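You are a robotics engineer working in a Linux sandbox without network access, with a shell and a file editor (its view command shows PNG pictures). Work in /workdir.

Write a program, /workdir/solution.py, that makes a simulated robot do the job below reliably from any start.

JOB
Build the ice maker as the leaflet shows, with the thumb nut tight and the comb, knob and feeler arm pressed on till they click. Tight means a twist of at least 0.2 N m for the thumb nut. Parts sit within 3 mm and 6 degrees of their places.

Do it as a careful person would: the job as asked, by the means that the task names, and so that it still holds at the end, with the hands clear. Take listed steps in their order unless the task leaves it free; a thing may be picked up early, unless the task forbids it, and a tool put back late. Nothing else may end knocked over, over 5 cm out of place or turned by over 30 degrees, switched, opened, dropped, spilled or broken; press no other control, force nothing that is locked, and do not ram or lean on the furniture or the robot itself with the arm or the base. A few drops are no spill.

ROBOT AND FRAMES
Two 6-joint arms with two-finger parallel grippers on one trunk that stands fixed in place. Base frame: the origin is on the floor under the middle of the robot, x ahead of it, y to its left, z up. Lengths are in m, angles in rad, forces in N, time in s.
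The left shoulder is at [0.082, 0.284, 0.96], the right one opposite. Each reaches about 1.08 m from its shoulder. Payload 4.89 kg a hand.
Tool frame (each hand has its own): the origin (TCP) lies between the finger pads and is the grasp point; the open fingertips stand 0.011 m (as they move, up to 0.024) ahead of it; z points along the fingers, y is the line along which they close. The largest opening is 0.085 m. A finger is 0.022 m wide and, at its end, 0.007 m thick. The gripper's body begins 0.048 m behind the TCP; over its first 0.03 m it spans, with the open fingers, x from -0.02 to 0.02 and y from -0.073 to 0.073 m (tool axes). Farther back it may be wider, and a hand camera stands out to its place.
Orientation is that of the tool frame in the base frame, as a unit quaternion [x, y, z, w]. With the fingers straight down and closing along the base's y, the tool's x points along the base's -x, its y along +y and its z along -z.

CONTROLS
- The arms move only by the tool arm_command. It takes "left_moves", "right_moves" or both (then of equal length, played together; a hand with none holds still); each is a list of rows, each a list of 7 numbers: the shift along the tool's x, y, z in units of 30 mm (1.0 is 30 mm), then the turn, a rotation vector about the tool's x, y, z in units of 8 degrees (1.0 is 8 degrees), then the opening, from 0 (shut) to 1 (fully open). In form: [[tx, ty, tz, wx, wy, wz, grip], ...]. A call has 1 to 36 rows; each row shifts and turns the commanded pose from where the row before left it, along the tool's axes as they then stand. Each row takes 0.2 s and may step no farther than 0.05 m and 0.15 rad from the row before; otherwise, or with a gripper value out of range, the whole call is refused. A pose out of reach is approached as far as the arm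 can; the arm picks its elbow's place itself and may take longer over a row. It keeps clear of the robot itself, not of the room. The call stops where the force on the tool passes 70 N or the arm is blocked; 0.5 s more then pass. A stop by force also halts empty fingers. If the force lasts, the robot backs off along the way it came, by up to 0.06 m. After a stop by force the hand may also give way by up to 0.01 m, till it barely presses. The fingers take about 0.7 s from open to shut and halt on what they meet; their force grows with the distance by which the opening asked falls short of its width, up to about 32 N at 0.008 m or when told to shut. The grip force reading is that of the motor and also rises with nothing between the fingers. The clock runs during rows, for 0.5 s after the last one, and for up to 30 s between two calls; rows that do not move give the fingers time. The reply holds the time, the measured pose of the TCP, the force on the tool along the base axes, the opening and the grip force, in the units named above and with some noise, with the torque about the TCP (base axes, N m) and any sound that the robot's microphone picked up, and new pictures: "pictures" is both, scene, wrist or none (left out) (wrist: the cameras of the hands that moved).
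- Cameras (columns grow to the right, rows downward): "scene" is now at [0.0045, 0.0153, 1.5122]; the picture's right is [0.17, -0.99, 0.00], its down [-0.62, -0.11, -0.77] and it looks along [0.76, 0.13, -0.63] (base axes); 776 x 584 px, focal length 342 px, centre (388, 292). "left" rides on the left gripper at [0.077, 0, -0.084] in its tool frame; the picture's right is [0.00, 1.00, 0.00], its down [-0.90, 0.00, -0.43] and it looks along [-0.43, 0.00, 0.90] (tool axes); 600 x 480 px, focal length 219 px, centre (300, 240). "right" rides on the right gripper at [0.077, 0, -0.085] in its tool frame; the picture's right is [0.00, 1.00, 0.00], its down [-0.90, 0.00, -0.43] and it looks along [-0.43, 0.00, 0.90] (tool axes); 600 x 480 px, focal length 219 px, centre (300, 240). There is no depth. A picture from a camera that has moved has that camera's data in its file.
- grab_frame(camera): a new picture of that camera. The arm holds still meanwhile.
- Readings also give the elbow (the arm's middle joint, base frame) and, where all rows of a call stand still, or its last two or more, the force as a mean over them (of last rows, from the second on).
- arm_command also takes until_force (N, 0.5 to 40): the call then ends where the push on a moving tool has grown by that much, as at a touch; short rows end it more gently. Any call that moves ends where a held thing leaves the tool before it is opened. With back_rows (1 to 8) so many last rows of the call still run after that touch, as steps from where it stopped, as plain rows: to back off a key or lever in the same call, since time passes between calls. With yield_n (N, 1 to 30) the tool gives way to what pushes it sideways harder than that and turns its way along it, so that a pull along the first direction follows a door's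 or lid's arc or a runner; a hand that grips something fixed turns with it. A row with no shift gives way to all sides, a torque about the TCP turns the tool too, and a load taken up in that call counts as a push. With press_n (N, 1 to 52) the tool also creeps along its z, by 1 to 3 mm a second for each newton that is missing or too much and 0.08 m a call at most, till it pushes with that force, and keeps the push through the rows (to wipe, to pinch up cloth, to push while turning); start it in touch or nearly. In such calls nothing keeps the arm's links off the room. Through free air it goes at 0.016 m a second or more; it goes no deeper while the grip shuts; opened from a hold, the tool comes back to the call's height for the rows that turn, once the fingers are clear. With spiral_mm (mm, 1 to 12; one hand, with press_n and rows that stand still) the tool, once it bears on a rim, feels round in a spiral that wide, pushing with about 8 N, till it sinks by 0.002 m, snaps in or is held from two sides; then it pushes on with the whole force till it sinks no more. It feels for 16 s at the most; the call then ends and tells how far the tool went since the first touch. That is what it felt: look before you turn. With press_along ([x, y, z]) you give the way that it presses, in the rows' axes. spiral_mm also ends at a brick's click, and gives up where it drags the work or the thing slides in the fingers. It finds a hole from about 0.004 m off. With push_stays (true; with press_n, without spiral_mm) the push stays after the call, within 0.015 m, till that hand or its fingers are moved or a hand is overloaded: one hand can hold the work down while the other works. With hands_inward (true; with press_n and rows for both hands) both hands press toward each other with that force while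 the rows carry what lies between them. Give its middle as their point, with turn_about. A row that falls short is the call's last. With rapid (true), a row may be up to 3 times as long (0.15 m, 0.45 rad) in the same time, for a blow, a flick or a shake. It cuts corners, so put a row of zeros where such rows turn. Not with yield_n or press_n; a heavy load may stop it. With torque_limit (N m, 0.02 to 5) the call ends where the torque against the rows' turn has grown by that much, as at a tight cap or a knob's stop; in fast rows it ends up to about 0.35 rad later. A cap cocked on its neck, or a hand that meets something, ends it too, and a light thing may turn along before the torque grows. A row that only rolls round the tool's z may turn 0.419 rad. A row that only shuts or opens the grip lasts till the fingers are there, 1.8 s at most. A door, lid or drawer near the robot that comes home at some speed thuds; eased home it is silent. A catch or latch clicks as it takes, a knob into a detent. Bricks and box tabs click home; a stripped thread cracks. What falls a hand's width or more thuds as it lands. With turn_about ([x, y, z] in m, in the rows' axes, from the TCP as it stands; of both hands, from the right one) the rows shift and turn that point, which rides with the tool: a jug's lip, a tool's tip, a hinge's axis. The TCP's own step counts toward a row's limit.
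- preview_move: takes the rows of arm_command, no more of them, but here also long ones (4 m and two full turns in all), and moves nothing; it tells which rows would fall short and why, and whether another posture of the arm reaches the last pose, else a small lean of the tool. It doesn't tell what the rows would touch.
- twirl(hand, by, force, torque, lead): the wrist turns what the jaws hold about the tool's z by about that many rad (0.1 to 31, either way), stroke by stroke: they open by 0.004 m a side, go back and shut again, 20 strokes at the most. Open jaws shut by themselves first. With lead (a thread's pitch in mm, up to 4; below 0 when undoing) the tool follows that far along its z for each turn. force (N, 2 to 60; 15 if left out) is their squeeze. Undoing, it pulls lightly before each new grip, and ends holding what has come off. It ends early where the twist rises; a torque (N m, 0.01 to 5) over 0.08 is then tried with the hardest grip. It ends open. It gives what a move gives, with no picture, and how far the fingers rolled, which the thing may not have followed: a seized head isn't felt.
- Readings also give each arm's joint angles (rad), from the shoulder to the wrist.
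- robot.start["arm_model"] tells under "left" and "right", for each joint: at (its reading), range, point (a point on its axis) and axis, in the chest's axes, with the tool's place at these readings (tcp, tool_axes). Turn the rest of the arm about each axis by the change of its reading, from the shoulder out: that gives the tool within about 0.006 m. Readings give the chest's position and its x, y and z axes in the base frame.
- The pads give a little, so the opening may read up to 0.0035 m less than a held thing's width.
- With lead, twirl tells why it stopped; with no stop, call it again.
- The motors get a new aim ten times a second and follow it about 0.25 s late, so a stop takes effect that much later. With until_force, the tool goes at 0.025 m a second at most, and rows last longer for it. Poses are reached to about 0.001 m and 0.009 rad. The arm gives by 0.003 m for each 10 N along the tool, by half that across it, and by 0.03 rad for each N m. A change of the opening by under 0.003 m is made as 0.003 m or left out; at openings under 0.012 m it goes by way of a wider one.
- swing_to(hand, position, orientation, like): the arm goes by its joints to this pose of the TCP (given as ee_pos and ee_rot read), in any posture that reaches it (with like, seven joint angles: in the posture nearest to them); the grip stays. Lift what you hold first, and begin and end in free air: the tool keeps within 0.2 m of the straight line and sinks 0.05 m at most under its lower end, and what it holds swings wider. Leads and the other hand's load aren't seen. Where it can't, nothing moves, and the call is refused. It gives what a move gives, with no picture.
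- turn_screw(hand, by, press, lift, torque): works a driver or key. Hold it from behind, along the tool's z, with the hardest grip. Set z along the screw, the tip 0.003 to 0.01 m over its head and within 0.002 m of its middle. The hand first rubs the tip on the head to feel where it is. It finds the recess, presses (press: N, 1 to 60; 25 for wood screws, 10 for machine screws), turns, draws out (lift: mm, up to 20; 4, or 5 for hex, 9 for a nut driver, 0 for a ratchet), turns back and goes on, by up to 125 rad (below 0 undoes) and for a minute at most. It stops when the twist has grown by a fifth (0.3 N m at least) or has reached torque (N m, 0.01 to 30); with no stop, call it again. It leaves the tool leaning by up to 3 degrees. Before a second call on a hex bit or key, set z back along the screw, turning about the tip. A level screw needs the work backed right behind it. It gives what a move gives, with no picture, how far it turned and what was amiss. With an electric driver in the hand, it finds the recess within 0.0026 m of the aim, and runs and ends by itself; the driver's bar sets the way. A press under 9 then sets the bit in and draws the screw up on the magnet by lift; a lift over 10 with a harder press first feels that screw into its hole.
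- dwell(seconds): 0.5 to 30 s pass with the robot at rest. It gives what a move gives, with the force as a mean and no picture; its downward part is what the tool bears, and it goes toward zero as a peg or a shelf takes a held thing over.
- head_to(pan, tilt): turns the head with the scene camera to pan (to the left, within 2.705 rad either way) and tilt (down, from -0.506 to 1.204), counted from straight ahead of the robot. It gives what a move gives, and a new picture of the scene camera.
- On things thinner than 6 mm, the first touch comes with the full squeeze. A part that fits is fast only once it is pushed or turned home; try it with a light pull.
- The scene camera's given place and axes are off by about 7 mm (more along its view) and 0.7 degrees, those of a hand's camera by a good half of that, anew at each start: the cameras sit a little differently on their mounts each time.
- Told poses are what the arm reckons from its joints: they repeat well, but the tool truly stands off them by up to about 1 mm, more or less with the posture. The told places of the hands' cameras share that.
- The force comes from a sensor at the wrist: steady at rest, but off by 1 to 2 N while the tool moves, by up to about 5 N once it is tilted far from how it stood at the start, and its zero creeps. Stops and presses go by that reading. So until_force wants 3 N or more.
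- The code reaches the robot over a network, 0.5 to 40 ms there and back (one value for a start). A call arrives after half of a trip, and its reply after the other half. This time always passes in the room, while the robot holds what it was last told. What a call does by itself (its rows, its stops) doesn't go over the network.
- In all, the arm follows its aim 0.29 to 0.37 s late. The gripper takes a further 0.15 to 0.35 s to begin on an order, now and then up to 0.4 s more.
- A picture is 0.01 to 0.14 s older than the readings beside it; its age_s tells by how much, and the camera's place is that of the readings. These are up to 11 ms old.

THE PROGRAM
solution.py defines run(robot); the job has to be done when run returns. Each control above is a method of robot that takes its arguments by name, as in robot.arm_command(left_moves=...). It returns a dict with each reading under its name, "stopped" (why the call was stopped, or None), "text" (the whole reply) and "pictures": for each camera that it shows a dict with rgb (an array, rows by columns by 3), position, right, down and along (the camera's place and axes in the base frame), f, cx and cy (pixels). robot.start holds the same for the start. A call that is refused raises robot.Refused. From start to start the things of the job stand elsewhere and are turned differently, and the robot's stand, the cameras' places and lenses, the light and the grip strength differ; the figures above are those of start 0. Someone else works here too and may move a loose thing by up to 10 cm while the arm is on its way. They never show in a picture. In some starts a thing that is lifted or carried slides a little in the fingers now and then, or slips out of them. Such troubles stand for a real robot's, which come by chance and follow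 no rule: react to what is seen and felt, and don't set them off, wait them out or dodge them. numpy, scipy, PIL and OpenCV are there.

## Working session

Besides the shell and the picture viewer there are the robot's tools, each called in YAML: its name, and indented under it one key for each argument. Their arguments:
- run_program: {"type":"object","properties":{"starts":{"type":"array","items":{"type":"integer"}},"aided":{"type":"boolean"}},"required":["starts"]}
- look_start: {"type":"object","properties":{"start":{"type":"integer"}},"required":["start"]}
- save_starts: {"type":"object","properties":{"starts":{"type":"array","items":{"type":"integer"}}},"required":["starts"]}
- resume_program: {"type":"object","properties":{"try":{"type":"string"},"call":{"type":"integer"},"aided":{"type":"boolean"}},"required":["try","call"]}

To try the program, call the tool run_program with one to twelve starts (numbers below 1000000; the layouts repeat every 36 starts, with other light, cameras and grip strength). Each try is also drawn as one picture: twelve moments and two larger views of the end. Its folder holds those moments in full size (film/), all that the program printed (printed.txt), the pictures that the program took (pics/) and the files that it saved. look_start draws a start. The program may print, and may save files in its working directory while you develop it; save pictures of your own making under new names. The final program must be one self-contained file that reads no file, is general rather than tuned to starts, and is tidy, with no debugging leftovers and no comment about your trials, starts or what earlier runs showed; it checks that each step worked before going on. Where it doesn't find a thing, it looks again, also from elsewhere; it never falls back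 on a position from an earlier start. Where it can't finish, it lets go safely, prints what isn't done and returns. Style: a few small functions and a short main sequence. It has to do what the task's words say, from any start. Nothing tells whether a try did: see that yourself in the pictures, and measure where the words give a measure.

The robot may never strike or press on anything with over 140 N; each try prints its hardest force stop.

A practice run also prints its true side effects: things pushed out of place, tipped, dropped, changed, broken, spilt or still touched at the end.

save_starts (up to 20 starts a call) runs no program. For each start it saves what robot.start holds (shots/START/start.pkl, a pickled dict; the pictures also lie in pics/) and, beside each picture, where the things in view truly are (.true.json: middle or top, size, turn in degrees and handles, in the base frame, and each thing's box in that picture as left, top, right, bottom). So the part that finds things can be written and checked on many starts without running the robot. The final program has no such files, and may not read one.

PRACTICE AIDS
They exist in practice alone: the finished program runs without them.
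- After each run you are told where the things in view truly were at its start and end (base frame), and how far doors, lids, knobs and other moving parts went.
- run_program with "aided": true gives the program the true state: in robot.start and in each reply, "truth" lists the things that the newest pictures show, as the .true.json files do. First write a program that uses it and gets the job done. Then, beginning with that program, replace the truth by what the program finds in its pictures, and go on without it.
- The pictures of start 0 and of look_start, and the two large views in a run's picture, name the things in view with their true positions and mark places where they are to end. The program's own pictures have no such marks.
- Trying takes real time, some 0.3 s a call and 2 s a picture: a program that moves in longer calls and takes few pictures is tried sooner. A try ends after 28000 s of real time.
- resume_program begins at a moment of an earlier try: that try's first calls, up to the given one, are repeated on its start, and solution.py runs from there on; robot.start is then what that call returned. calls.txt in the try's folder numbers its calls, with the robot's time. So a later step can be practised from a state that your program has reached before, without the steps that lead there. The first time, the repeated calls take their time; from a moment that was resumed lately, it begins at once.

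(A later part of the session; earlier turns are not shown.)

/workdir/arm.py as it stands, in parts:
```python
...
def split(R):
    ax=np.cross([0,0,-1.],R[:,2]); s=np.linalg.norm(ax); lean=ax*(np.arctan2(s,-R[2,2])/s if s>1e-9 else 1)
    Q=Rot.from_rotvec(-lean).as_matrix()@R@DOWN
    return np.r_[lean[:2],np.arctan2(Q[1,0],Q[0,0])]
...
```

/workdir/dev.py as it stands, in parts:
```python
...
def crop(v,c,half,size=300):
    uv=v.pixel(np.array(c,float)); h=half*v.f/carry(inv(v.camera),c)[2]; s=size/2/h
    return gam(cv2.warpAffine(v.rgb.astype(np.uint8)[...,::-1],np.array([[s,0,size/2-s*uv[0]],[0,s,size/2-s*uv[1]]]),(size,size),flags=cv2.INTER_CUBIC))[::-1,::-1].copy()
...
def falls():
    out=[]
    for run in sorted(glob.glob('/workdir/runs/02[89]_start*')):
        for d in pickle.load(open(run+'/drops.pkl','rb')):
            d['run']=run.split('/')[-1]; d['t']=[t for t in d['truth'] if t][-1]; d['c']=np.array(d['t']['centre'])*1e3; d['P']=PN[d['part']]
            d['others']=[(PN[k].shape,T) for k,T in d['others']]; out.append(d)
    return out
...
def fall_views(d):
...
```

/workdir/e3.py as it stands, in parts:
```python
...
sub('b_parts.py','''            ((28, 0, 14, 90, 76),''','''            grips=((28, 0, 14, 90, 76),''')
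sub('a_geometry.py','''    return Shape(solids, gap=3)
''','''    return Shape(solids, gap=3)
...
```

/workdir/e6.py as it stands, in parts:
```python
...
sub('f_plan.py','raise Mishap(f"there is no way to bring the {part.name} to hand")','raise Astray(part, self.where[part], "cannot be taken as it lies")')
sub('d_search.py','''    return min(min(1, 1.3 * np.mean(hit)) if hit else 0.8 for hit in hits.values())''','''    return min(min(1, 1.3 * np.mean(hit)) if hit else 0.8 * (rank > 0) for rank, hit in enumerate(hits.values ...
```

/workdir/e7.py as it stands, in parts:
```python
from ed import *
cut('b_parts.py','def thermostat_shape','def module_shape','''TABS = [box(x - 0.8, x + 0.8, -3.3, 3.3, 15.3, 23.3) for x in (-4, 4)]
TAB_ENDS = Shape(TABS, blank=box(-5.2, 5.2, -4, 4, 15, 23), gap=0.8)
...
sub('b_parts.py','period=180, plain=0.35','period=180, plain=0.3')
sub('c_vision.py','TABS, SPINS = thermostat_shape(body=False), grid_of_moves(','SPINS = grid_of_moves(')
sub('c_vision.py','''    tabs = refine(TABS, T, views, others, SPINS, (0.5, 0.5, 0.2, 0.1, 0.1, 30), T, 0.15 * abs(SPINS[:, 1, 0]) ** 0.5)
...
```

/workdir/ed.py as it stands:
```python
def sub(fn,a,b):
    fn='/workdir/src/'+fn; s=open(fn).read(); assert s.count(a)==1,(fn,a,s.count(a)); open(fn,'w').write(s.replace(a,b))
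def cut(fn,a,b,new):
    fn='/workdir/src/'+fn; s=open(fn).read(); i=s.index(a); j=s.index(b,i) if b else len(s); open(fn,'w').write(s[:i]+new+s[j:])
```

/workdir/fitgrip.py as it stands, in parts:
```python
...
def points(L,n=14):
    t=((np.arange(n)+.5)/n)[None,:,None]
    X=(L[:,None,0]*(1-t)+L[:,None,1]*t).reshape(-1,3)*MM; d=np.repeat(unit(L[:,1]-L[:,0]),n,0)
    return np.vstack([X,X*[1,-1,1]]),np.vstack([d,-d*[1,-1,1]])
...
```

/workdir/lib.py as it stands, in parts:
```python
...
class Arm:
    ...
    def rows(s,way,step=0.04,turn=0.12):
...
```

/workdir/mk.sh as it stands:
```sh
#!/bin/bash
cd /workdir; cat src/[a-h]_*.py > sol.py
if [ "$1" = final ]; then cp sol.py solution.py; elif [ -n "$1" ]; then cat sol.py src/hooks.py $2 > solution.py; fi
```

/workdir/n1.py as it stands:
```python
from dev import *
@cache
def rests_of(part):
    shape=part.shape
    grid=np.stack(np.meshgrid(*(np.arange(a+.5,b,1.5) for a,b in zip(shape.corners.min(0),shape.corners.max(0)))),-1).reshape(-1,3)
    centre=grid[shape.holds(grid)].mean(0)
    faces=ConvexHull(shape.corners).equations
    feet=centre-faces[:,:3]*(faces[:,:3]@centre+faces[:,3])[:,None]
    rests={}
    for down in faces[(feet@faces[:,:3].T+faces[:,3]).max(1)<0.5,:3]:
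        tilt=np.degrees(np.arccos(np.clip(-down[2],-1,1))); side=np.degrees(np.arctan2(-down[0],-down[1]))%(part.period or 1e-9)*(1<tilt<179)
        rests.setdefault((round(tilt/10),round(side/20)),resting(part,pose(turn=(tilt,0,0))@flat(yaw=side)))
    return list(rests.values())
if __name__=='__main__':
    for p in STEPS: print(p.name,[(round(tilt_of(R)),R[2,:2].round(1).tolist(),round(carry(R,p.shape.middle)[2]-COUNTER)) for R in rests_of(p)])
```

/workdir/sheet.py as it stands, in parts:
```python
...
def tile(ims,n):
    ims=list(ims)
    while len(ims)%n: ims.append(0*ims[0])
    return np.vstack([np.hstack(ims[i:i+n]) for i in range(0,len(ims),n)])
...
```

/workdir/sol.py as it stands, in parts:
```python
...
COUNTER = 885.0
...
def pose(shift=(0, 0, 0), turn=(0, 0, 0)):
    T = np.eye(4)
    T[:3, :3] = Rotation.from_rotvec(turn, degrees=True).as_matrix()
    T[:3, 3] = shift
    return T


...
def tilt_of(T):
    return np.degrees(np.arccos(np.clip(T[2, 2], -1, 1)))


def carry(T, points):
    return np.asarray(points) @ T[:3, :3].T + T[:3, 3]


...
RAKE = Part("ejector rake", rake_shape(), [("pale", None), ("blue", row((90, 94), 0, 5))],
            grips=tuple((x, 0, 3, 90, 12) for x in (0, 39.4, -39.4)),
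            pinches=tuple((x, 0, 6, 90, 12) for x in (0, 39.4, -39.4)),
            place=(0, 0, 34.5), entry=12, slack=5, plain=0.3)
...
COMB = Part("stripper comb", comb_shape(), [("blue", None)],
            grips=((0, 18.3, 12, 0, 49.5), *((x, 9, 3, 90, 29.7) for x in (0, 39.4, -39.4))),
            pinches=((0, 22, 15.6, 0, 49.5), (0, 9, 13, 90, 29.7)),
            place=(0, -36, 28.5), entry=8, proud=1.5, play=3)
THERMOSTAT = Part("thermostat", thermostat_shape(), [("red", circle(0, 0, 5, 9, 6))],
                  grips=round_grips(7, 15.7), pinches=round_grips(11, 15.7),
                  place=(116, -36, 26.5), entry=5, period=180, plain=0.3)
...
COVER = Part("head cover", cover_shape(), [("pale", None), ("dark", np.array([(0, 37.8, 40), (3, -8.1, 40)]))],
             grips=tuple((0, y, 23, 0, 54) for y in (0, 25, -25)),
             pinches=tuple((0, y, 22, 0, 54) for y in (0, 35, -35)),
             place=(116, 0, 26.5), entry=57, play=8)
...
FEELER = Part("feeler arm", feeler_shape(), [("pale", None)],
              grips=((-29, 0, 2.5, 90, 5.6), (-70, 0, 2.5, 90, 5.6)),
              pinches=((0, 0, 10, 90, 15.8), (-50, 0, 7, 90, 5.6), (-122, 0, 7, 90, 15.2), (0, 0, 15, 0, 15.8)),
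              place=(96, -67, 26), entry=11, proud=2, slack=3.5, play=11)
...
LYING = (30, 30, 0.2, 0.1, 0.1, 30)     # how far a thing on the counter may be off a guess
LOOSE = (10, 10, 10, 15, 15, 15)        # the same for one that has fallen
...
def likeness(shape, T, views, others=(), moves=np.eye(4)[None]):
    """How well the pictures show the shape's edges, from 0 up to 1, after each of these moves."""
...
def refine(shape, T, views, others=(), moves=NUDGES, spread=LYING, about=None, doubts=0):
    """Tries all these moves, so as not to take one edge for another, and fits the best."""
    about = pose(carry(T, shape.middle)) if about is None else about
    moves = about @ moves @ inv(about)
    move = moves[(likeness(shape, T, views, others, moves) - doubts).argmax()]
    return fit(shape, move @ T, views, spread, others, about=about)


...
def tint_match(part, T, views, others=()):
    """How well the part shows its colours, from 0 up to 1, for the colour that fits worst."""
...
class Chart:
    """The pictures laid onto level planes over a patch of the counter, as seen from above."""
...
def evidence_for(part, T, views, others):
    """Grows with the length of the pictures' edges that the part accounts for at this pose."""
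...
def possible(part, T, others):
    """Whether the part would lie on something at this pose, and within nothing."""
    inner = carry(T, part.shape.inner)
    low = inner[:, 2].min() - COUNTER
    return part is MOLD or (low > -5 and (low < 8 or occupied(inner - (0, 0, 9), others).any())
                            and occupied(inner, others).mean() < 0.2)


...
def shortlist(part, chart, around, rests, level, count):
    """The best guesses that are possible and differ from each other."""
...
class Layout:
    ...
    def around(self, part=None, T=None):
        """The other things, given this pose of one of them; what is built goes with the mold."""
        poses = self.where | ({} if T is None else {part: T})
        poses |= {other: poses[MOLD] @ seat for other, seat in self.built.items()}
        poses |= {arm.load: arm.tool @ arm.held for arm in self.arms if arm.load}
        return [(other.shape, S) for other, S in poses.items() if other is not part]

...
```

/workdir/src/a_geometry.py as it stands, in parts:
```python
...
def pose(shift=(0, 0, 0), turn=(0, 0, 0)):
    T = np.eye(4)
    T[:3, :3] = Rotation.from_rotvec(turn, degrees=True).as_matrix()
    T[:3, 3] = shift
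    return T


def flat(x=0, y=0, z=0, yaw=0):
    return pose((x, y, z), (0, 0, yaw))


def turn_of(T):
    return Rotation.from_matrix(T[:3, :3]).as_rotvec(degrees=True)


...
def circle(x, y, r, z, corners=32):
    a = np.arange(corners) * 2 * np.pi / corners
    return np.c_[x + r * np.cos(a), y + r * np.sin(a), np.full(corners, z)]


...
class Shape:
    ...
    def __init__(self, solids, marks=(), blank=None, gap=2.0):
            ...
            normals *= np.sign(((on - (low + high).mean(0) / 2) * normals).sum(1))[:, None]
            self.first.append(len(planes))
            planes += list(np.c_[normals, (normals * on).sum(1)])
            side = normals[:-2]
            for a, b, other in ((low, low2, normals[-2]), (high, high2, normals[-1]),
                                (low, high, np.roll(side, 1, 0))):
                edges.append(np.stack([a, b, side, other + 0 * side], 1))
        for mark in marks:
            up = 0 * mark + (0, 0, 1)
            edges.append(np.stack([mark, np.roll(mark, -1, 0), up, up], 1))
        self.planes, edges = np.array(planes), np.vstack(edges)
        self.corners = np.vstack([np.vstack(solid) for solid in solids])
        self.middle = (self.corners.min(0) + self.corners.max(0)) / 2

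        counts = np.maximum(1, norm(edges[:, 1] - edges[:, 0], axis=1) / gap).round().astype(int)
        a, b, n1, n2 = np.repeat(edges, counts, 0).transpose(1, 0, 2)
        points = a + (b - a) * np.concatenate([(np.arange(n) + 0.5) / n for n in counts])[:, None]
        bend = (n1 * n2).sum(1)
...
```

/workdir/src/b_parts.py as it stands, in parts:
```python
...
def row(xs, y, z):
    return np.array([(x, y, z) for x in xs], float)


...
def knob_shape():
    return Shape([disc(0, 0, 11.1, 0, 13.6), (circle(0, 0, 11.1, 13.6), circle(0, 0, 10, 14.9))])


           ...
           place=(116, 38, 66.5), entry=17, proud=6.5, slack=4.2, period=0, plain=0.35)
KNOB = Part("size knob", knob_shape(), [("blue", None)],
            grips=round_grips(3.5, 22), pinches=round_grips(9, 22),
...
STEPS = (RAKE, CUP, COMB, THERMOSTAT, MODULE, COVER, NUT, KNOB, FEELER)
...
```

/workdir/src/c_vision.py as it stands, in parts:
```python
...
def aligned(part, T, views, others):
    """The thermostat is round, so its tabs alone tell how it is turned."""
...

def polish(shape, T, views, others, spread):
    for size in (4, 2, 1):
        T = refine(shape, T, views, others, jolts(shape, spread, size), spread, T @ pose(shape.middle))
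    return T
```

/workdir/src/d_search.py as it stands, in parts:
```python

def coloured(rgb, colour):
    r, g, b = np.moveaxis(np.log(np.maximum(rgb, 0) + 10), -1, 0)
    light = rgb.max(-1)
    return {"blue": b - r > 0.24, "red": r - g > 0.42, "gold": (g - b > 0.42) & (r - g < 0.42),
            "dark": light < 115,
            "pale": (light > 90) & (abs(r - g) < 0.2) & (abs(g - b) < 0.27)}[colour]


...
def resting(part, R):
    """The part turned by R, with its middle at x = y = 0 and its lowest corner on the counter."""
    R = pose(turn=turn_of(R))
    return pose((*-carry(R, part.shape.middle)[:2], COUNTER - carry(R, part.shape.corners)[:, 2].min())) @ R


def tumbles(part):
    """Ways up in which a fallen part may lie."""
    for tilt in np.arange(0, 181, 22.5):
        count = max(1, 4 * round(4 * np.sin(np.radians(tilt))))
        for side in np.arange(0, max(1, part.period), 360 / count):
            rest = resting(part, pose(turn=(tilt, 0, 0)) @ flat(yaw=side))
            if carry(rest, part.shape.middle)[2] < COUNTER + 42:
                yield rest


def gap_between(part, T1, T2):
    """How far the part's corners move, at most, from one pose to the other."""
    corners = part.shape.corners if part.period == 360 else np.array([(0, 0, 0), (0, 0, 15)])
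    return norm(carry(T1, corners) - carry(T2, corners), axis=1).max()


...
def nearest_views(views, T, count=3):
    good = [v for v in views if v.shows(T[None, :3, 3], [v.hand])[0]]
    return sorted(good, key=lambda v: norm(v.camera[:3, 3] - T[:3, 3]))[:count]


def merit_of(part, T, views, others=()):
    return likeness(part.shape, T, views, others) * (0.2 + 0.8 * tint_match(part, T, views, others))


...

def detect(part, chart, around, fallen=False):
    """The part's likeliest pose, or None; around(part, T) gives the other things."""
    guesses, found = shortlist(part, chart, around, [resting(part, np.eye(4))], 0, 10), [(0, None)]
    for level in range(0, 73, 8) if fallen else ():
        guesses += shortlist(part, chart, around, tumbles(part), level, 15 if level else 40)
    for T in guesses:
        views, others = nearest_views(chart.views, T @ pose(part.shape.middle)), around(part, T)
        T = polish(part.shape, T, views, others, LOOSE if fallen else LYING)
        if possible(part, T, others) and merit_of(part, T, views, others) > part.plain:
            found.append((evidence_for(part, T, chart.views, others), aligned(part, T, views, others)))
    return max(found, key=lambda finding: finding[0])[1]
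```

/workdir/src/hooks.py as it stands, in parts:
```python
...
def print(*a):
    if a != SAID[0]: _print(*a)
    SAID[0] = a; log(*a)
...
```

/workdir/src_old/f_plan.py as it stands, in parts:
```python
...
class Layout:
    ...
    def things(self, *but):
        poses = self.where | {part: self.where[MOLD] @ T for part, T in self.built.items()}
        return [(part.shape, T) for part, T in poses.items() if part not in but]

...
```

```bash
cd /workdir && cat > n2.py <<'E'
from n1 import *
import sys
def jolts2(corners,spread,size):
    levers=[norm(np.delete(corners,i,1),axis=1).max() for i in range(3)]
    scale=size*np.r_[1,1,1,np.degrees(1)/levers]*(np.array(spread)>1)
    steps=np.vstack([np.zeros(6),np.random.default_rng(size).normal(size=(300,6))])*scale
    M=np.tile(np.eye(4),(len(steps),1,1)); M[:,:3,:3]=Rotation.from_rotvec(steps[:,3:],degrees=True).as_matrix(); M[:,:3,3]=steps[:,:3]; return M
def polish2(shape,T,views,others,spread,sizes=(4,2,1)):
    for size in sizes:
        about=T@pose(shape.middle) if spread is LOOSE else pose(carry(T,shape.middle))
        T=refine(shape,T,views,others,jolts2(carry(inv(about)@T,shape.corners),spread,size),spread,about)
    return T
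def mid(part,T): return carry(T,(0,0,7.65) if part is THERMOSTAT else part.shape.middle)
def right(d,T): return norm(mid(d['P'],T)-d['c'])<3.2 and abs(tilt_of(T)-d['t']['tilt'])<12
if __name__=='__main__':
  F=falls(); k=int(sys.argv[1]); out={}
  for i in range(k*46,min(len(F),k*46+46)):
    d=F[i]; part=d['P']; far,close=fall_views(d); others=d['others']; t0=time.time(); c=d['c'][:2]+np.random.default_rng(i).normal(0,5,2)
    chart=Chart(close,c-40,c+40,others) if part not in (RAKE,COMB,FEELER,COVER) else Chart(close,c-130,c+130,others)
    if part not in (RAKE,COMB,FEELER,COVER): chart=Chart(close,c-70,c+70,others)
    G=[T for R in rests_of(part) if carry(R,part.shape.middle)[2]<COUNTER+55 for T in shortlist(part,chart,lambda *a:others,[R],0,4)]
    res=[]
    for T0 in G:
        T1=polish2(part.shape,T0,close,others,LYING); T2=polish2(part.shape,T1,close,others,LOOSE,(2,1))
        res.append([T0]+[(T,likeness(part.shape,T,close,others),tint_match(part,T,close,others),evidence_for(part,T,close,others),possible(part,T,others)) for T in (T1,T2)])
    out[i]=res; s=''
    for j in (1,2):
        R=sorted((r[j] for r in res if r[j][4]),key=lambda r:-r[3])
        if not R: s+=' none'; continue
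        b=R[0]; w=next((r for r in R if right(d,r[0])!=right(d,b[0])),None)
        s+=' | %s e%4.1f t%3.0f l%.2f ev%4.0f'%('ok ' if right(d,b[0]) else 'BAD',norm(mid(part,b[0])-d['c']),tilt_of(b[0]),b[1],b[3])+(' (t%3.0f l%.2f %4.0f)'%(tilt_of(w[0]),w[1],w[3]) if w else ' '*18)
    print('%2d %-10s %3d %2.0fs'%(i,part.name.split()[-1],d['t']['tilt'],time.time()-t0)+s,flush=True)
  pickle.dump(out,open(f'data/n2_{k}.pkl','wb'))
E
export OMP_NUM_THREADS=1 OPENBLAS_NUM_THREADS=1; (timeout 570 python n2.py 0 > o0.txt 2>&1 &  timeout 570 python n2.py 1 > o1.txt 2>&1; wait); cat o0.txt o1.txt | sort -k2,2 -s
```

```text
 0 arm         90  8s | ok  e 1.1 t 90 l0.68 ev 346 (t 90 l0.61  300) | ok  e 1.3 t 91 l0.69 ev 350 (t 83 l0.64  296)
 6 arm          0  8s | ok  e 0.6 t  0 l0.75 ev 383 (t178 l0.71  347) | ok  e 0.7 t  1 l0.75 ev 374 (t179 l0.72  347)
17 arm          0  7s | ok  e 0.6 t  0 l0.79 ev 471 (t178 l0.74  432) | ok  e 0.6 t  0 l0.79 ev 470 (t178 l0.74  428)
26 arm         90  7s | ok  e 0.8 t 90 l0.71 ev 372 (t 90 l0.66  335) | ok  e 1.0 t 92 l0.71 ev 366 (t 89 l0.65  325)
35 arm        178  8s | ok  e 0.8 t177 l0.75 ev 414 (t  0 l0.66  328) | ok  e 0.8 t177 l0.75 ev 416 (t  0 l0.67  350)
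49 arm          0  7s | ok  e 0.1 t  0 l0.74 ev 419 (t178 l0.71  384) | ok  e 0.3 t  1 l0.74 ev 420 (t178 l0.72  392)
65 arm         91  8s | BAD e 4.5 t 90 l0.50 ev 193                   | BAD e88.5 t100 l0.53 ev 144                  
74 arm          0  8s | ok  e 0.9 t  0 l0.76 ev 411 (t178 l0.71  360) | ok  e 0.9 t  1 l0.76 ev 413 (t179 l0.72  379)
89 arm         17  5s | BAD e58.2 t  0 l0.20 ev  -6                   | BAD e48.4 t  3 l0.15 ev -70                  
 3 comb       180 11s | ok  e 1.3 t180 l0.80 ev 872 (t180 l0.67  669) | ok  e 1.4 t179 l0.81 ev 881 (t179 l0.68  675)
 7 comb       174 14s | BAD e 6.9 t180 l0.63 ev 633                   | ok  e 1.4 t174 l0.80 ev 935 (t173 l0.65  626)
14 comb         0 13s | ok  e 1.0 t  0 l0.86 ev 743 (t  0 l0.71  556) | ok  e 1.0 t  0 l0.86 ev 743 (t  0 l0.71  556)
24 comb         0 12s | ok  e 0.8 t  0 l0.82 ev 662 (t  0 l0.68  493) | ok  e 0.8 t  1 l0.81 ev 663 (t  1 l0.68  494)
37 comb        90 10s | ok  e 0.5 t 90 l0.76 ev 601 (t 90 l0.38  154) | ok  e 0.5 t 90 l0.76 ev 596 (t 77 l0.40  146)
45 comb       180  9s | ok  e 0.7 t180 l0.83 ev 961 (t180 l0.71  761) | ok  e 0.6 t180 l0.81 ev 933 (t180 l0.70  746)
50 comb        90 11s | ok  e 0.5 t 90 l0.71 ev 526 (t 90 l0.44  170) | ok  e 0.5 t 90 l0.71 ev 529 (t 85 l0.34   70)
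59 comb       180 12s | ok  e 0.9 t180 l0.86 ev1052 (t180 l0.73  820) | ok  e 0.9 t179 l0.86 ev1052 (t179 l0.73  818)
71 comb       180 11s | ok  e 0.4 t180 l0.85 ev1022 (t180 l0.70  772) | ok  e 0.5 t179 l0.84 ev1003 (t179 l0.70  769)
77 comb       180 13s | ok  e 0.8 t180 l0.85 ev1042 (t180 l0.70  794) | ok  e 0.9 t179 l0.85 ev1039 (t179 l0.70  790)
87 comb         0 10s | ok  e 0.6 t  0 l0.85 ev 709 (t  0 l0.73  554) | ok  e 0.5 t  1 l0.85 ev 710 (t  1 l0.73  552)
 4 cover      180 11s | ok  e 0.4 t180 l0.86 ev 652 (t  0 l0.66  224) | ok  e 0.4 t180 l0.86 ev 653 (t  0 l0.66  225)
10 cover        0 12s | ok  e 0.7 t  0 l0.93 ev 544 (t  0 l0.34  103) | ok  e 0.7 t  0 l0.93 ev 544 (t  0 l0.34  104)
21 cover        0  9s | ok  e 1.0 t  0 l0.91 ev 532 (t  0 l0.38  114) | ok  e 1.0 t  0 l0.91 ev 529 (t  0 l0.38  114)
29 cover       90  9s | ok  e 0.6 t 90 l0.84 ev 352 (t 90 l0.09   -0) | ok  e 0.6 t 91 l0.83 ev 349 (t 90 l0.10   -0)
34 cover      160 13s | BAD e 8.8 t  0 l0.46 ev  81                   | BAD e10.5 t  1 l0.51 ev  90                  
44 cover        0 10s | ok  e 0.5 t  0 l0.94 ev 548 (t  0 l0.32   41) | ok  e 0.5 t  0 l0.94 ev 547 (t  0 l0.32   39)
52 cover        0 12s | ok  e 0.7 t  0 l0.91 ev 508 (t  0 l0.36  105) | ok  e 0.7 t  0 l0.91 ev 507 (t  0 l0.36  104)
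61 cover      180 12s | ok  e 1.2 t180 l0.89 ev 735 (t  0 l0.73  278) | ok  e 1.2 t180 l0.89 ev 736 (t180 l0.56  284)
73 cover        0  9s | ok  e 0.8 t  0 l0.92 ev 509 (t  0 l0.33   89) | ok  e 0.8 t  0 l0.92 ev 509 (t  1 l0.35  108)
79 cover        0 12s | ok  e 0.5 t  0 l0.92 ev 571 (t  0 l0.38  130) | ok  e 0.5 t  0 l0.92 ev 571 (t  0 l0.38  130)
84 cover       90 13s | ok  e 0.2 t 90 l0.79 ev 460 (t 90 l0.60  267) | ok  e 0.3 t 90 l0.80 ev 460 (t 90 l0.60  274)
 9 cup         90 13s | ok  e 1.4 t 90 l0.66 ev 284 (t180 l0.37   72) | ok  e 1.6 t 90 l0.66 ev 283 (t179 l0.38   79)
15 cup         75 13s | BAD e 5.1 t 90 l0.30 ev  36                   | BAD e21.8 t104 l0.42 ev  91 (t 87 l0.37   61)
27 cup         75 12s | BAD e 5.0 t 90 l0.32 ev  54 (t 71 l0.30   29) | ok  e 0.5 t 77 l0.71 ev 219 (t 76 l0.61  177)
38 cup         57 13s | ok  e 0.1 t 57 l0.82 ev 408 (t  0 l0.24    2) | ok  e 0.3 t 56 l0.84 ev 420 (t 59 l0.38  109)
55 cup         90 14s | ok  e 0.7 t 90 l0.73 ev 264 (t 90 l0.61  195) | ok  e 0.8 t 89 l0.74 ev 268 (t 89 l0.60  194)
64 cup         57 12s | ok  e 0.8 t 57 l0.78 ev 295 (t 90 l0.29   21) | ok  e 0.6 t 57 l0.79 ev 305 (t 90 l0.35   47)
66 cup         90 15s | ok  e 0.2 t 90 l0.73 ev 276 (t 90 l0.60  194) | ok  e 0.4 t 89 l0.74 ev 275 (t 89 l0.60  194)
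80 cup         75  9s | BAD e47.9 t 71 l0.31 ev  16                   | ok  e 2.4 t 84 l0.36 ev  30 (t 96 l0.41   17)
88 cup          0 11s | ok  e 1.1 t  0 l0.84 ev 427 (t  0 l0.65  290) | ok  e 1.1 t  0 l0.85 ev 430 (t  1 l0.66  294)
 2 knob       180  2s | BAD e 0.9 t  0 l0.87 ev 105 (t180 l0.86   71) | BAD e 2.4 t  3 l0.85 ev  98 (t176 l0.85   70)
 8 knob        87  2s | ok  e 1.0 t 90 l0.88 ev  89 (t  0 l0.59   50) | ok  e 0.7 t 90 l0.88 ev  88 (t 25 l0.74   69)
13 knob         0  2s | ok  e 0.9 t  0 l0.86 ev 104 (t180 l0.87   73) | ok  e 1.5 t  3 l0.87 ev 104 (t179 l0.87   73)
23 knob         0  2s | ok  e 1.0 t  0 l0.89 ev 108 (t180 l0.88   76) | ok  e 1.9 t  1 l0.89 ev 107 (t172 l0.87   75)
33 knob       180  2s | BAD e 1.0 t  0 l0.85 ev  98 (t180 l0.87   74) | BAD e 2.9 t  3 l0.84 ev  99 (t180 l0.87   73)
42 knob         0  2s | ok  e 1.1 t  0 l0.83 ev  92 (t180 l0.84   68) | ok  e 1.3 t  3 l0.84 ev  94 (t178 l0.84   68)
47 knob        90  2s | ok  e 0.6 t 90 l0.76 ev  92 (t  0 l0.60   58) | ok  e 0.6 t 90 l0.77 ev  89 (t 17 l0.69   67)
62 knob        87  2s | ok  e 0.9 t 90 l0.81 ev  98 (t  0 l0.56   53) | ok  e 1.3 t 89 l0.81 ev 102 (t 12 l0.62   57)
70 knob       180  2s | BAD e 0.9 t  0 l0.84 ev  99 (t180 l0.89   73) | BAD e 2.0 t  2 l0.84 ev 100 (t179 l0.88   74)
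85 knob        87  2s | ok  e 0.7 t 90 l0.84 ev  99 (t  0 l0.56   52) | ok  e 0.5 t 94 l0.86 ev  98 (t  3 l0.56   51)
20 module      90 17s | ok  e 0.9 t 90 l0.72 ev 189 (t153 l0.54  135) | ok  e 1.3 t 89 l0.71 ev 190 (t151 l0.56  148)
28 module      90 11s | BAD e 7.7 t 90 l0.56 ev  24                   | BAD e11.9 t 89 l0.68 ev  30                  
31 module      90 19s | ok  e 1.9 t 90 l0.66 ev 114 (t 90 l0.58   82) | ok  e 1.7 t 91 l0.66 ev 115 (t 90 l0.59   81)
40 module      90 19s | ok  e 0.6 t 90 l0.80 ev 202 (t 90 l0.66  145) | ok  e 0.6 t 90 l0.80 ev 202 (t 90 l0.66  144)
53 module      90 18s | ok  e 0.9 t 90 l0.63 ev 148 (t 90 l0.53  107) | ok  e 0.9 t 89 l0.64 ev 155 (t 90 l0.52  107)
54 module      90 22s | ok  e 0.6 t 90 l0.71 ev 192 (t 90 l0.66  151) | ok  e 0.9 t 90 l0.71 ev 187 (t 90 l0.66  152)
60 module       0 19s | ok  e 1.6 t  0 l0.85 ev 334 (t 90 l0.51  120) | ok  e 1.6 t  0 l0.85 ev 333 (t 89 l0.51  118)
69 module      90 15s | ok  e 1.1 t 90 l0.71 ev  81 (t 90 l0.39   31) | ok  e 1.4 t 89 l0.76 ev  89 (t 85 l0.49   46)
81 module      90 16s | ok  e 0.8 t 90 l0.68 ev 158 (t 90 l0.54  128) | ok  e 0.8 t 90 l0.69 ev 160 (t 90 l0.54  128)
90 module       0 15s | ok  e 0.5 t  0 l0.87 ev 405 (t 90 l0.40   67) | ok  e 0.5 t  0 l0.87 ev 404 (t 89 l0.47   94)
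19 nut         90  2s | ok  e 0.5 t 90 l0.61 ev  43 (t 40 l0.43   25) | ok  e 0.5 t 91 l0.62 ev  44 (t117 l0.47   31)
25 nut         49  3s | ok  e 1.7 t 40 l0.79 ev 103 (t  0 l0.59   59) | ok  e 0.7 t 50 l0.85 ev 118 (t119 l0.50   66)
43 nut         90  1s | BAD e63.1 t 90 l0.35 ev   0                   | BAD e63.0 t 92 l0.38 ev   0                  
46 nut          0  3s | ok  e 0.7 t  0 l0.73 ev  70 (t180 l0.51   52) | ok  e 0.8 t  3 l0.73 ev  73 (t177 l0.57   62)
56 nut         50  3s | ok  e 1.6 t 40 l0.78 ev 106 (t 40 l0.41   52) | ok  e 0.6 t 49 l0.82 ev 114 (t127 l0.50   75)
68 nut         49  2s | ok  e 1.9 t 40 l0.85 ev 112 (t  0 l0.65   70) | BAD e 7.0 t  8 l0.70 ev  76                  
78 nut         47  2s | ok  e 1.7 t 40 l0.60 ev  75 (t180 l0.39   38) | ok  e 0.6 t 48 l0.67 ev  96 (t 17 l0.49   57)
82 nut         90  2s | ok  e 0.3 t 90 l0.61 ev  79 (t  0 l0.40   38) | ok  e 0.4 t 91 l0.62 ev  76 (t 89 l0.43   46)
 1 rake        90 15s | ok  e 0.6 t 90 l0.85 ev 932 (t  0 l0.15   -0) | ok  e 0.6 t 90 l0.85 ev 934 (t176 l0.35   17)
12 rake        90 12s | ok  e 0.9 t 90 l0.81 ev 896 (t180 l0.41   75) | ok  e 0.9 t 91 l0.81 ev 885 (t 10 l0.32   70)
18 rake         0 12s | ok  e 1.2 t  0 l0.71 ev 653 (t  0 l0.45  283) | ok  e 1.2 t  0 l0.71 ev 651 (t 20 l0.03   -0)
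22 rake        90 14s | ok  e 0.9 t 90 l0.80 ev 866 (t180 l0.37  104) | ok  e 0.9 t 91 l0.80 ev 867 (t 10 l0.33   96)
36 rake        90 12s | ok  e 0.7 t 90 l0.84 ev 952 (t  0 l0.17   -0) | ok  e 0.7 t 90 l0.84 ev 952 (t 18 l0.28   20)
41 rake        90 11s | ok  e 0.8 t 90 l0.81 ev 859 (t  0 l0.29   82) | ok  e 0.8 t 89 l0.82 ev 864 (t 15 l0.35   72)
48 rake        90 13s | ok  e 0.5 t 90 l0.72 ev 686 (t 90 l0.71    0) | ok  e 0.5 t 90 l0.72 ev 689 (t158 l0.33   24)
57 rake        90 13s | ok  e 1.0 t 90 l0.82 ev 905 (t  0 l0.17   -0) | ok  e 1.0 t 90 l0.82 ev 905 (t 20 l0.28   40)
63 rake        90 12s | ok  e 0.5 t 90 l0.82 ev 943 (t 90 l0.58  144) | ok  e 0.5 t 90 l0.82 ev 939 (t 90 l0.58  143)
67 rake         0 12s | ok  e 0.5 t  0 l0.66 ev 631 (t  0 l0.00   -0) | ok  e 0.5 t  0 l0.66 ev 631 (t  1 l-0.01   -0)
75 rake         0 14s | ok  e 0.9 t  0 l0.71 ev 692 (t180 l0.26    3) | ok  e 0.9 t  0 l0.71 ev 692 (t 13 l0.02   -0)
86 rake        71 12s | BAD e 3.6 t 90 l0.55 ev 475                   | ok  e 1.1 t 72 l0.86 ev 928 (t170 l0.36   17)
 5 thermostat  90  8s | ok  e 0.8 t 90 l0.66 ev  88 (t  0 l0.34    9) | ok  e 0.9 t 92 l0.65 ev  86 (t153 l0.27   -0)
11 thermostat  90  8s | ok  e 0.8 t 90 l0.49 ev  73 (t  0 l0.31   13) | ok  e 0.9 t 93 l0.54 ev  78 (t 74 l0.35   37)
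16 thermostat  90  8s | ok  e 0.9 t 90 l0.54 ev  80 (t  0 l0.31   21) | ok  e 0.7 t 93 l0.55 ev  80 (t 73 l0.36   34)
30 thermostat  90  7s | ok  e 0.8 t 90 l0.64 ev  93 (t  0 l0.25    6) | ok  e 0.9 t 93 l0.63 ev  97 (t 72 l0.34   30)
32 thermostat  90 10s | ok  e 0.9 t 90 l0.68 ev 105 (t  0 l0.29   17) | ok  e 0.7 t 93 l0.68 ev 110 (t 11 l0.41   42)
39 thermostat  90  9s | ok  e 0.8 t 90 l0.58 ev  85 (t  0 l0.32   26) | ok  e 0.8 t 92 l0.59 ev  86 (t 73 l0.39   49)
51 thermostat  90  9s | ok  e 0.8 t 90 l0.56 ev  84 (t  0 l0.31    9) | ok  e 1.0 t 90 l0.57 ev  87 (t 84 l0.27   22)
58 thermostat  90  8s | ok  e 0.7 t 90 l0.60 ev  76 (t  0 l0.34   30) | ok  e 0.7 t 93 l0.62 ev  88 (t  5 l0.34   28)
72 thermostat  90  7s | ok  e 0.7 t 90 l0.59 ev  81 (t  0 l0.29   11) | ok  e 1.0 t 92 l0.63 ev  89 (t  9 l0.43   36)
76 thermostat  90 10s | ok  e 0.8 t 90 l0.66 ev 108 (t  0 l0.30   12) | ok  e 0.7 t 92 l0.67 ev 108 (t  7 l0.37   35)
83 thermostat  90  9s | ok  e 1.1 t 90 l0.58 ev  91 (t  0 l0.24    3) | ok  e 0.9 t 93 l0.57 ev  84 (t 99 l0.30   20)
```

```bash
cd /workdir && cat > t.py <<'E'
from dev import *
F=falls(); rows=[]
for grp in ((2,33),(70,13),(15,80),(28,43)):
    r=[]
    for i in grp:
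        d=F[i]; far,close=fall_views(d); h={'size knob':20,'fill cup':45,'drive module':45,'thumb nut':60}[d['part']]
        r+=[crop(v,d['c'],h,260) for v in close]
    rows.append(np.hstack(r))
cv2.imwrite('v/a.png',np.vstack(rows))
E
OMP_NUM_THREADS=1 python t.py
```

```text
(no output)
```

View /workdir/v/a.png

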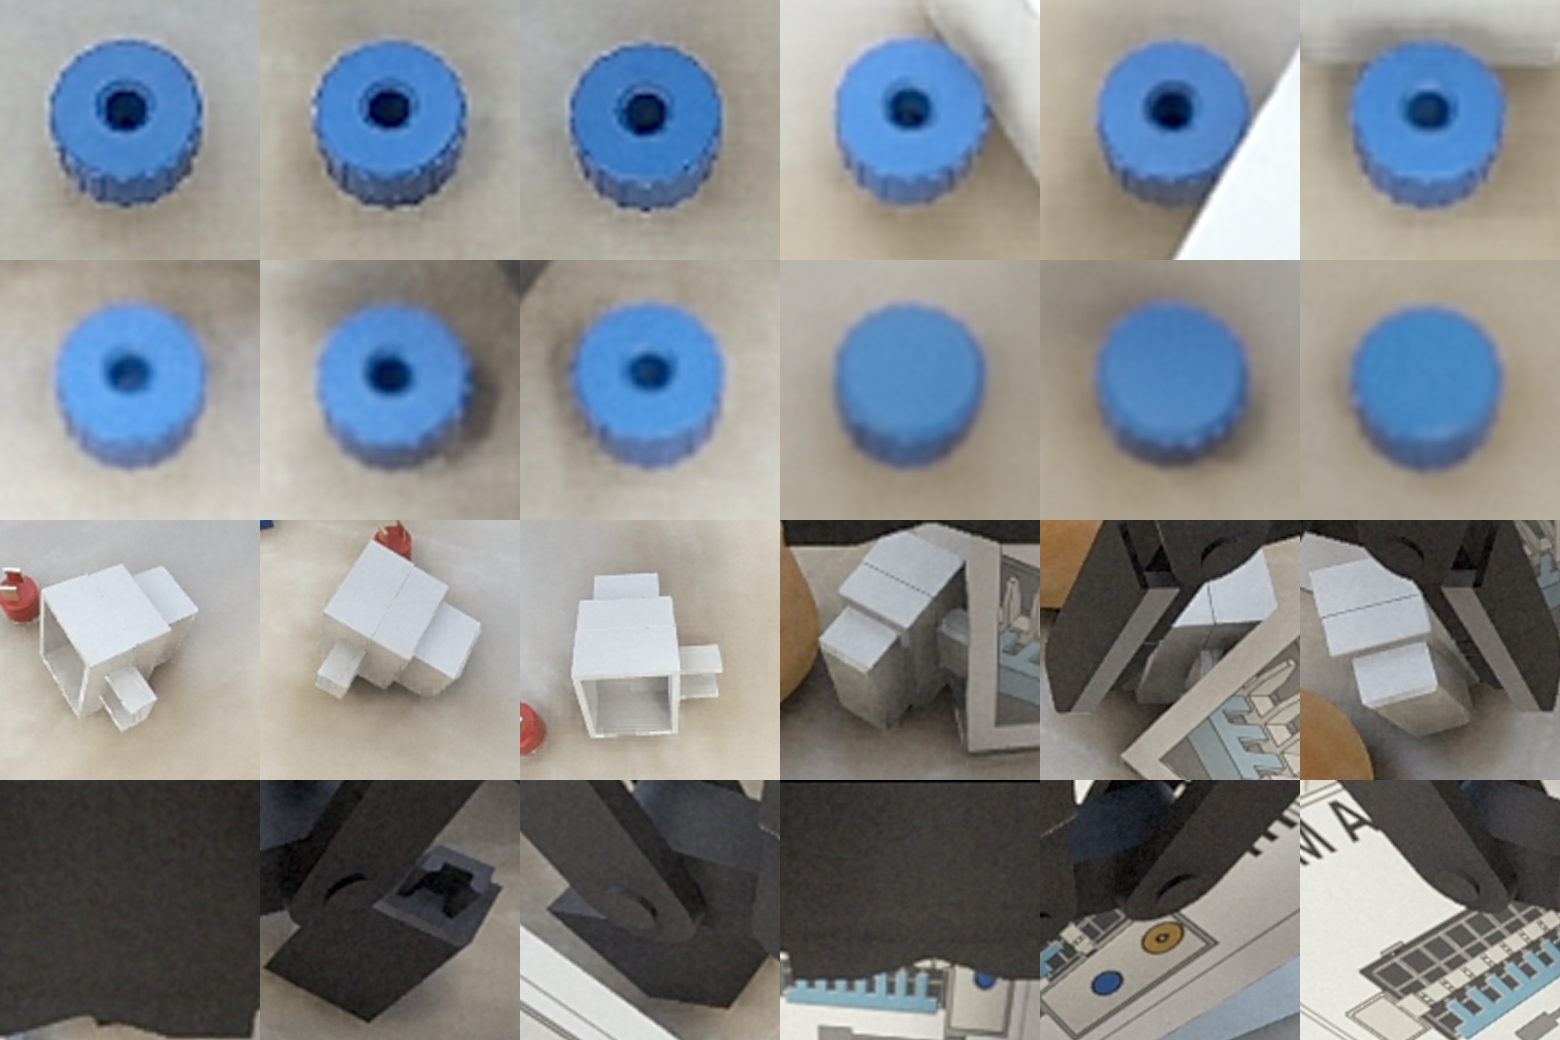

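```bash
cd /workdir && cat > e.py <<'E'
from ed import *
sub('a_geometry.py','''            up = 0 * mark + (0, 0, 1)
            edges.append(np.stack([mark, np.roll(mark, -1, 0), up, up], 1))''','''            out = 0 * mark + (0, 0, 1 if mark[0, 2] else -1)
            edges.append(np.stack([mark, np.roll(mark, -1, 0), out, out], 1))''')
sub('a_geometry.py','''    T = np.eye(4)
    T[:3, :3] = Rotation.from_rotvec(turn, degrees=True).as_matrix()
    T[:3, 3] = shift
    return T''','''    T = np.tile(np.eye(4), (*np.shape(turn)[:-1], 1, 1))
    T[..., :3, :3] = Rotation.from_rotvec(turn, degrees=True).as_matrix()
    T[..., :3, 3] = shift
    return T''')
sub('b_parts.py','''(circle(0, 0, 11.1, 13.6), circle(0, 0, 10, 14.9))])''','''(circle(0, 0, 11.1, 13.6), circle(0, 0, 10, 14.9))],
                 [circle(0, 0, 3, 0)])''')
sub('b_parts.py','''knob_shape(), [("blue", None)],''','''knob_shape(), [("blue", None), ("dark", row((0,), 0, 0.3))],''')
cut('c_vision.py','''@cache
def jolts''','def coloured','''def polish(shape, T, views, others, spread):
    """Tries ever smaller random moves, in the ways that spread leaves free, and fits the best."""
    for size in (4, 2, 1):
        about = pose(carry(T, shape.middle), turn_of(T) * (spread is LOOSE))
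        corners = carry(inv(about) @ T, shape.corners)
        levers = [norm(np.delete(corners, i, 1), axis=1).max() for i in range(3)]
        scale = size * np.r_[1, 1, 1, np.degrees(1) / levers] * (np.array(spread) > 1)
        steps = np.vstack([np.zeros(6), np.random.default_rng(size).normal(size=(300, 6))]) * scale
        T = refine(shape, T, views, others, pose(steps[:, :3], steps[:, 3:]), spread, about)
    return T


''')
cut('d_search.py','def tumbles','def gap_between','''def rests_at(part, ways):
    """The part resting at each of these tilts and sides, unless that stands it on end."""
    rests = (resting(part, pose(turn=(tilt, 0, 0)) @ flat(yaw=side)) for tilt, side in ways)
    return [rest for rest in rests if carry(rest, part.shape.middle)[2] < COUNTER + 55]


def rests_of(part):
    """Ways up in which the part may lie on the bare counter: on the larger faces of its hull."""
    hull, ways = ConvexHull(part.shape.corners), {}
    a, b, c = hull.points[hull.simplices.T]
    for x, y, z in -hull.equations[np.argsort(-norm(np.cross(b - a, c - a), axis=1)), :3]:
        tilt = np.degrees(np.arccos(np.clip(z, -1, 1)))
        side = np.degrees(np.arctan2(x, y)) % (part.period or 1) * (abs(z) < 0.9999)
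        ways.setdefault((round(tilt / 15), round(side / 22.5)), (tilt, side))
    return rests_at(part, ways.values())[:20]


def tumbles(part):
    """Ways up in which the part may lie on other things."""
    counts = {tilt: max(1, 4 * round(4 * np.sin(np.radians(tilt)))) for tilt in np.arange(0, 181, 22.5)}
    return rests_at(part, [(tilt, side) for tilt in counts
                           for side in np.arange(0, part.period or 1, 360 / counts[tilt])])


''')
cut('d_search.py','def detect',None,'''def detect(part, chart, around, fallen=False):
    """Poses in which the part is seen, the likeliest first; around(part, T) gives the other things."""
    guesses, found = shortlist(part, chart, around, [resting(part, np.eye(4))], 0, 10), []
    if fallen:
        guesses += [T for rest in rests_of(part) for T in shortlist(part, chart, around, [rest], 0, 3)]
        guesses += [T for z in range(0, 73, 8) for T in shortlist(part, chart, around, tumbles(part), z, 12)]
    for T in guesses:
        views, others = nearest_views(chart.views, T @ pose(part.shape.middle)), around(part, T)
        for spread, trust in ((LYING, 1), (LOOSE, 0.95))[:1 + fallen]:
            T = polish(part.shape, T, views, others, spread)
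            if possible(part, T, others) and merit_of(part, T, views, others) > part.plain:
                found.append((trust * evidence_for(part, T, chart.views, others), aligned(part, T, views, others)))
    return [T for _, T in sorted(found, key=lambda finding: -finding[0])]
''')
E
python e.py && ./mk.sh && cat > n3.py <<'E'
from dev import *
import sys
def mid(part,T): return carry(T,(0,0,7.65) if part is THERMOSTAT else part.shape.middle)
def right(d,T): return norm(mid(d['P'],T)-d['c'])<3.2 and abs(tilt_of(T)-d['t']['tilt'])<12
if __name__=='__main__':
  F=falls(); mode=sys.argv[1]
  for i in eval(sys.argv[2]):
    d=F[i]; part=d['P']; far,close=fall_views(d); others=d['others']; t0=time.time()
    if mode=='close':
        c=d['c'][:2]+np.random.default_rng(i).normal(0,5,2); r=np.ptp(part.shape.corners,axis=0).max()/2+45; V=close
    else: c=carry(d['near'],part.shape.middle)[:2]; r=220; V=far
    R=detect(part,Chart(V,c-r,c+r,others),lambda *a:others,True)
    pickle.dump(R,open(f'data/n3/{mode}{i}.pkl','wb'))
    s='none'
    if R:
        b=R[0]; s='%s e%5.1f t%3.0f l%.2f m%.2f ev%4.0f'%('ok ' if right(d,b) else 'BAD',norm(mid(part,b)-d['c']),tilt_of(b),likeness(part.shape,b,V,others),merit_of(part,b,V,others),evidence_for(part,b,V,others))
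    print('%2d %-10s %3d off%3.0f x%4.0f %3.0fs n%3d '%(i,part.name.split()[-1],d['t']['tilt'],abs(c-d['c'][:2]).max(),d['c'][0],time.time()-t0,len(R))+s,flush=True)
E
mkdir -p data/n3; python - <<'E'
from dev import *
for p in STEPS: print(p.name,len(tumbles(p)),[(round(tilt_of(R))) for R in rests_of(p)])
E
export OMP_NUM_THREADS=1 OPENBLAS_NUM_THREADS=1; (timeout 400 python n3.py close "[2,15,13,68]" > o0.txt 2>&1 &  timeout 400 python n3.py close "[34,89,65]" > o1.txt 2>&1; wait); cat o0.txt o1.txt
```

```text
python3.13: can't open file '/workdir/n3.py': [Errno 2] No such file or directory
python3.13: can't open file '/workdir/n3.py': [Errno 2] No such file or directoryTraceback (most recent call last):
  File "/workdir/e.py", line 15, in <module>
    cut('c_vision.py','''@cache
    ~~~^^^^^^^^^^^^^^^^^^^^^^^^
    def jolts''','def coloured','''def polish(shape, T, views, others, spread):
    ^^^^^^^^^^^^^^^^^^^^^^^^^^^^^^^^^^^^^^^^^^^^^^^^^^^^^^^^^^^^^^^^^^^^^^^^^^^
    ...<10 lines>...
    
    
    ''')
    ^^^^
  File "/workdir/ed.py", line 4, in cut
    fn='/workdir/src/'+fn; s=open(fn).read(); i=s.index(a); j=s.index(b,i) if b else len(s); open(fn,'w').write(s[:i]+new+s[j:])
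                                                              ~~~~~~~^^^^^
ValueError: substring not found
Traceback (most recent call last):
  File "<stdin>", line 2, in <module>
TypeError: object of type 'generator' has no len()
```

```bash
cd /workdir && python - <<'E'
s=open('e.py').read()
s='from ed import *\n'+s[s.index("cut('c_vision.py'"):].replace("""def jolts''','def coloured',""","""def jolts''',None,""").replace("""spread, about)
    return T


''')""","""spread, about)
    return T
''')""")
exec(s)
E
./mk.sh; tail -14 src/c_vision.py; head -5 src/d_search.py; cat > n3.py <<'E'
from dev import *
import sys
def mid(part,T): return carry(T,(0,0,7.65) if part is THERMOSTAT else part.shape.middle)
def right(d,T): return norm(mid(d['P'],T)-d['c'])<3.2 and abs(tilt_of(T)-d['t']['tilt'])<12
if __name__=='__main__':
  F=falls(); mode=sys.argv[1]
  for i in eval(sys.argv[2]):
    d=F[i]; part=d['P']; far,close=fall_views(d); others=d['others']; t0=time.time()
    if mode=='close':
        c=d['c'][:2]+np.random.default_rng(i).normal(0,5,2); r=np.ptp(part.shape.corners,axis=0).max()/2+45; V=close
    else: c=carry(d['near'],part.shape.middle)[:2]; r=220; V=far
    R=detect(part,Chart(V,c-r,c+r,others),lambda *a:others,True)
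    pickle.dump(R,open(f'data/n3/{mode}{i}.pkl','wb'))
    s='none'
    if R:
        b=R[0]; s='%s e%5.1f t%3.0f l%.2f m%.2f ev%4.0f'%('ok ' if right(d,b) else 'BAD',norm(mid(part,b)-d['c']),tilt_of(b),likeness(part.shape,b,V,others),merit_of(part,b,V,others),evidence_for(part,b,V,others))
    print('%2d %-10s %3d off%3.0f x%4.0f %3.0fs n%3d '%(i,part.name.split()[-1],d['t']['tilt'],abs(c-d['c'][:2]).max(),d['c'][0],time.time()-t0,len(R))+s,flush=True)
E
mkdir -p data/n3; python - <<'E'
from dev import *
for p in STEPS: print(p.name,len(tumbles(p)),[(round(tilt_of(R))) for R in rests_of(p)])
E
export OMP_NUM_THREADS=1 OPENBLAS_NUM_THREADS=1; (timeout 500 python n3.py close "[2,15,13,68]" > o0.txt 2>&1 &  timeout 500 python n3.py close "[34,89,65]" > o1.txt 2>&1; wait); cat o0.txt o1.txt
```

```text
    tabs = refine(TAB_ENDS, T, views, others, SPINS, (0.5, 0.5, 0.2, 0.1, 0.1, 30), T, doubts)
    return T @ flat(yaw=yaw_of(inv(T) @ tabs))


def polish(shape, T, views, others, spread):
    """Tries ever smaller random moves, in the ways that spread leaves free, and fits the best."""
    for size in (4, 2, 1):
        about = pose(carry(T, shape.middle), turn_of(T) * (spread is LOOSE))
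        corners = carry(inv(about) @ T, shape.corners)
        levers = [norm(np.delete(corners, i, 1), axis=1).max() for i in range(3)]
        scale = size * np.r_[1, 1, 1, np.degrees(1) / levers] * (np.array(spread) > 1)
        steps = np.vstack([np.zeros(6), np.random.default_rng(size).normal(size=(300, 6))]) * scale
        T = refine(shape, T, views, others, pose(steps[:, :3], steps[:, 3:]), spread, about)
    return T


def coloured(rgb, colour):
    r, g, b = np.moveaxis(np.log(np.maximum(rgb, 0) + 10), -1, 0)
    light = rgb.max(-1)
ejector rake 50 [109, 109, 90, 90, 0, 180, 109, 109, 138, 96, 108, 108, 90, 90]
fill cup 90 [180, 90, 58, 90, 90, 76, 0, 153, 76, 76, 90, 90, 71, 71, 90]
stripper comb 56 [39, 180, 90, 0, 90]
thermostat 46 [119, 180, 110, 0, 90, 90, 90, 90, 90, 90, 90, 90, 90, 116, 111, 111, 105, 105, 104, 104]
drive module 90 [90, 0, 90, 90, 153, 135, 135, 90, 126, 108, 43, 90, 90, 156, 156, 156, 156, 152, 152, 138]
head cover 54 [0, 180, 90, 90, 90, 90]
thumb nut 9 [180, 90, 40, 0]
size knob 9 [0, 180, 90, 130]
feeler arm 59 [90, 90, 178, 0, 180]
 2 knob       180 off  3 x 791  19s n 31 ok  e  0.4 t180 l0.90 m0.90 ev  98
15 cup         75 off  7 x 660 201s n  8 ok  e  0.4 t 76 l0.76 m0.76 ev 349
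13 knob         0 off 15 x 674  18s n 20 ok  e  0.9 t  0 l0.86 m0.72 ev  83
68 nut         49 off  9 x 775  18s n 43 ok  e  1.9 t 40 l0.84 m0.84 ev 108
34 cover      160 off  6 x 750 290s n 14 ok  e  1.0 t158 l0.91 m0.91 ev 623
89 arm         17 off  3 x 768 117s n 22 ok  e  0.6 t 17 l0.79 m0.79 ev 443
```

```bash
cd /workdir && export OMP_NUM_THREADS=1 OPENBLAS_NUM_THREADS=1; timeout 500 python -m cProfile -s cumtime n3.py close "[9]" | head -42 | cut -c1-150
```

```text
 9 cup         90 off  4 x 731 163s n  6 ok  e  1.3 t 90 l0.66 m0.66 ev 284
         41266377 function calls (41251498 primitive calls) in 163.659 seconds

   Ordered by: cumulative time

   ncalls  tottime  percall  cumtime  percall filename:lineno(function)
    383/1    0.005    0.000  163.660  163.660 {built-in method builtins.exec}
        1    0.001    0.001  163.660  163.660 n3.py:1(<module>)
        1    0.084    0.084  162.741  162.741 sol.py:689(detect)
       26    0.423    0.016  121.053    4.656 sol.py:678(shortlist)
    90431    0.614    0.000   74.838    0.001 sol.py:666(possible)
    90577    1.008    0.000   73.383    0.001 sol.py:591(occupied)
   452936   18.476    0.000   63.497    0.000 sol.py:128(holds)
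   560686   46.286    0.000   46.286    0.000 {method 'reduceat' of 'numpy.ufunc' objects}
   183520    3.864    0.000   45.914    0.000 sol.py:564(guesses)
      230    0.123    0.001   38.805    0.169 sol.py:497(polish)
      690    0.045    0.000   38.319    0.056 sol.py:477(refine)
   182604   19.611    0.000   33.433    0.000 sol.py:566(tally)
      883    2.282    0.003   22.092    0.025 sol.py:459(likeness)
      690    0.229    0.000   17.314    0.025 sol.py:442(fit)
     6790    0.319    0.000   12.651    0.002 sol.py:374(edges_of)
   119814    1.703    0.000   12.260    0.000 sol.py:557(votes)
    12982    0.861    0.000   11.972    0.001 sol.py:369(across)
     7733    0.344    0.000   11.255    0.001 sol.py:362(shows)
    53875    4.864    0.000   10.648    0.000 sol.py:132(hides)
   845529    8.817    0.000    8.817    0.000 {method 'reduce' of 'numpy.ufunc' objects}
    10320    0.523    0.000    8.755    0.001 sol.py:393(pull)
    34394    4.881    0.000    8.273    0.000 sol.py:358(pixel)
   845963    8.142    0.000    8.257    0.000 sol.py:62(carry)
   119814    0.807    0.000    8.230    0.000 _arraypad_impl.py:544(pad)
   601414    3.530    0.000    7.564    0.000 _linalg.py:557(inv)
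    10320    1.601    0.000    5.932    0.001 sol.py:381(nearest_edge)
    34319    0.068    0.000    5.701    0.000 sol.py:330(sample)
    34421    5.449    0.000    5.449    0.000 {remap}
   274057    2.979    0.000    5.209    0.000 sol.py:39(pose)
   239628    4.498    0.000    4.711    0.000 _arraypad_impl.py:128(_set_pad_area)
   597005    0.327    0.000    4.690    0.000 {method 'any' of 'numpy.ndarray' objects}
   244388    0.117    0.000    4.456    0.000 sol.py:46(flat)
   597006    0.197    0.000    4.363    0.000 _methods.py:57(_any)
    10320    0.117    0.000    3.545    0.000 {built-in method builtins.sum}
    41280    0.591    0.000    3.428    0.000 sol.py:385(<genexpr>)
    22158    0.689    0.000    3.427    0.000 sol.py:66(unit)
```

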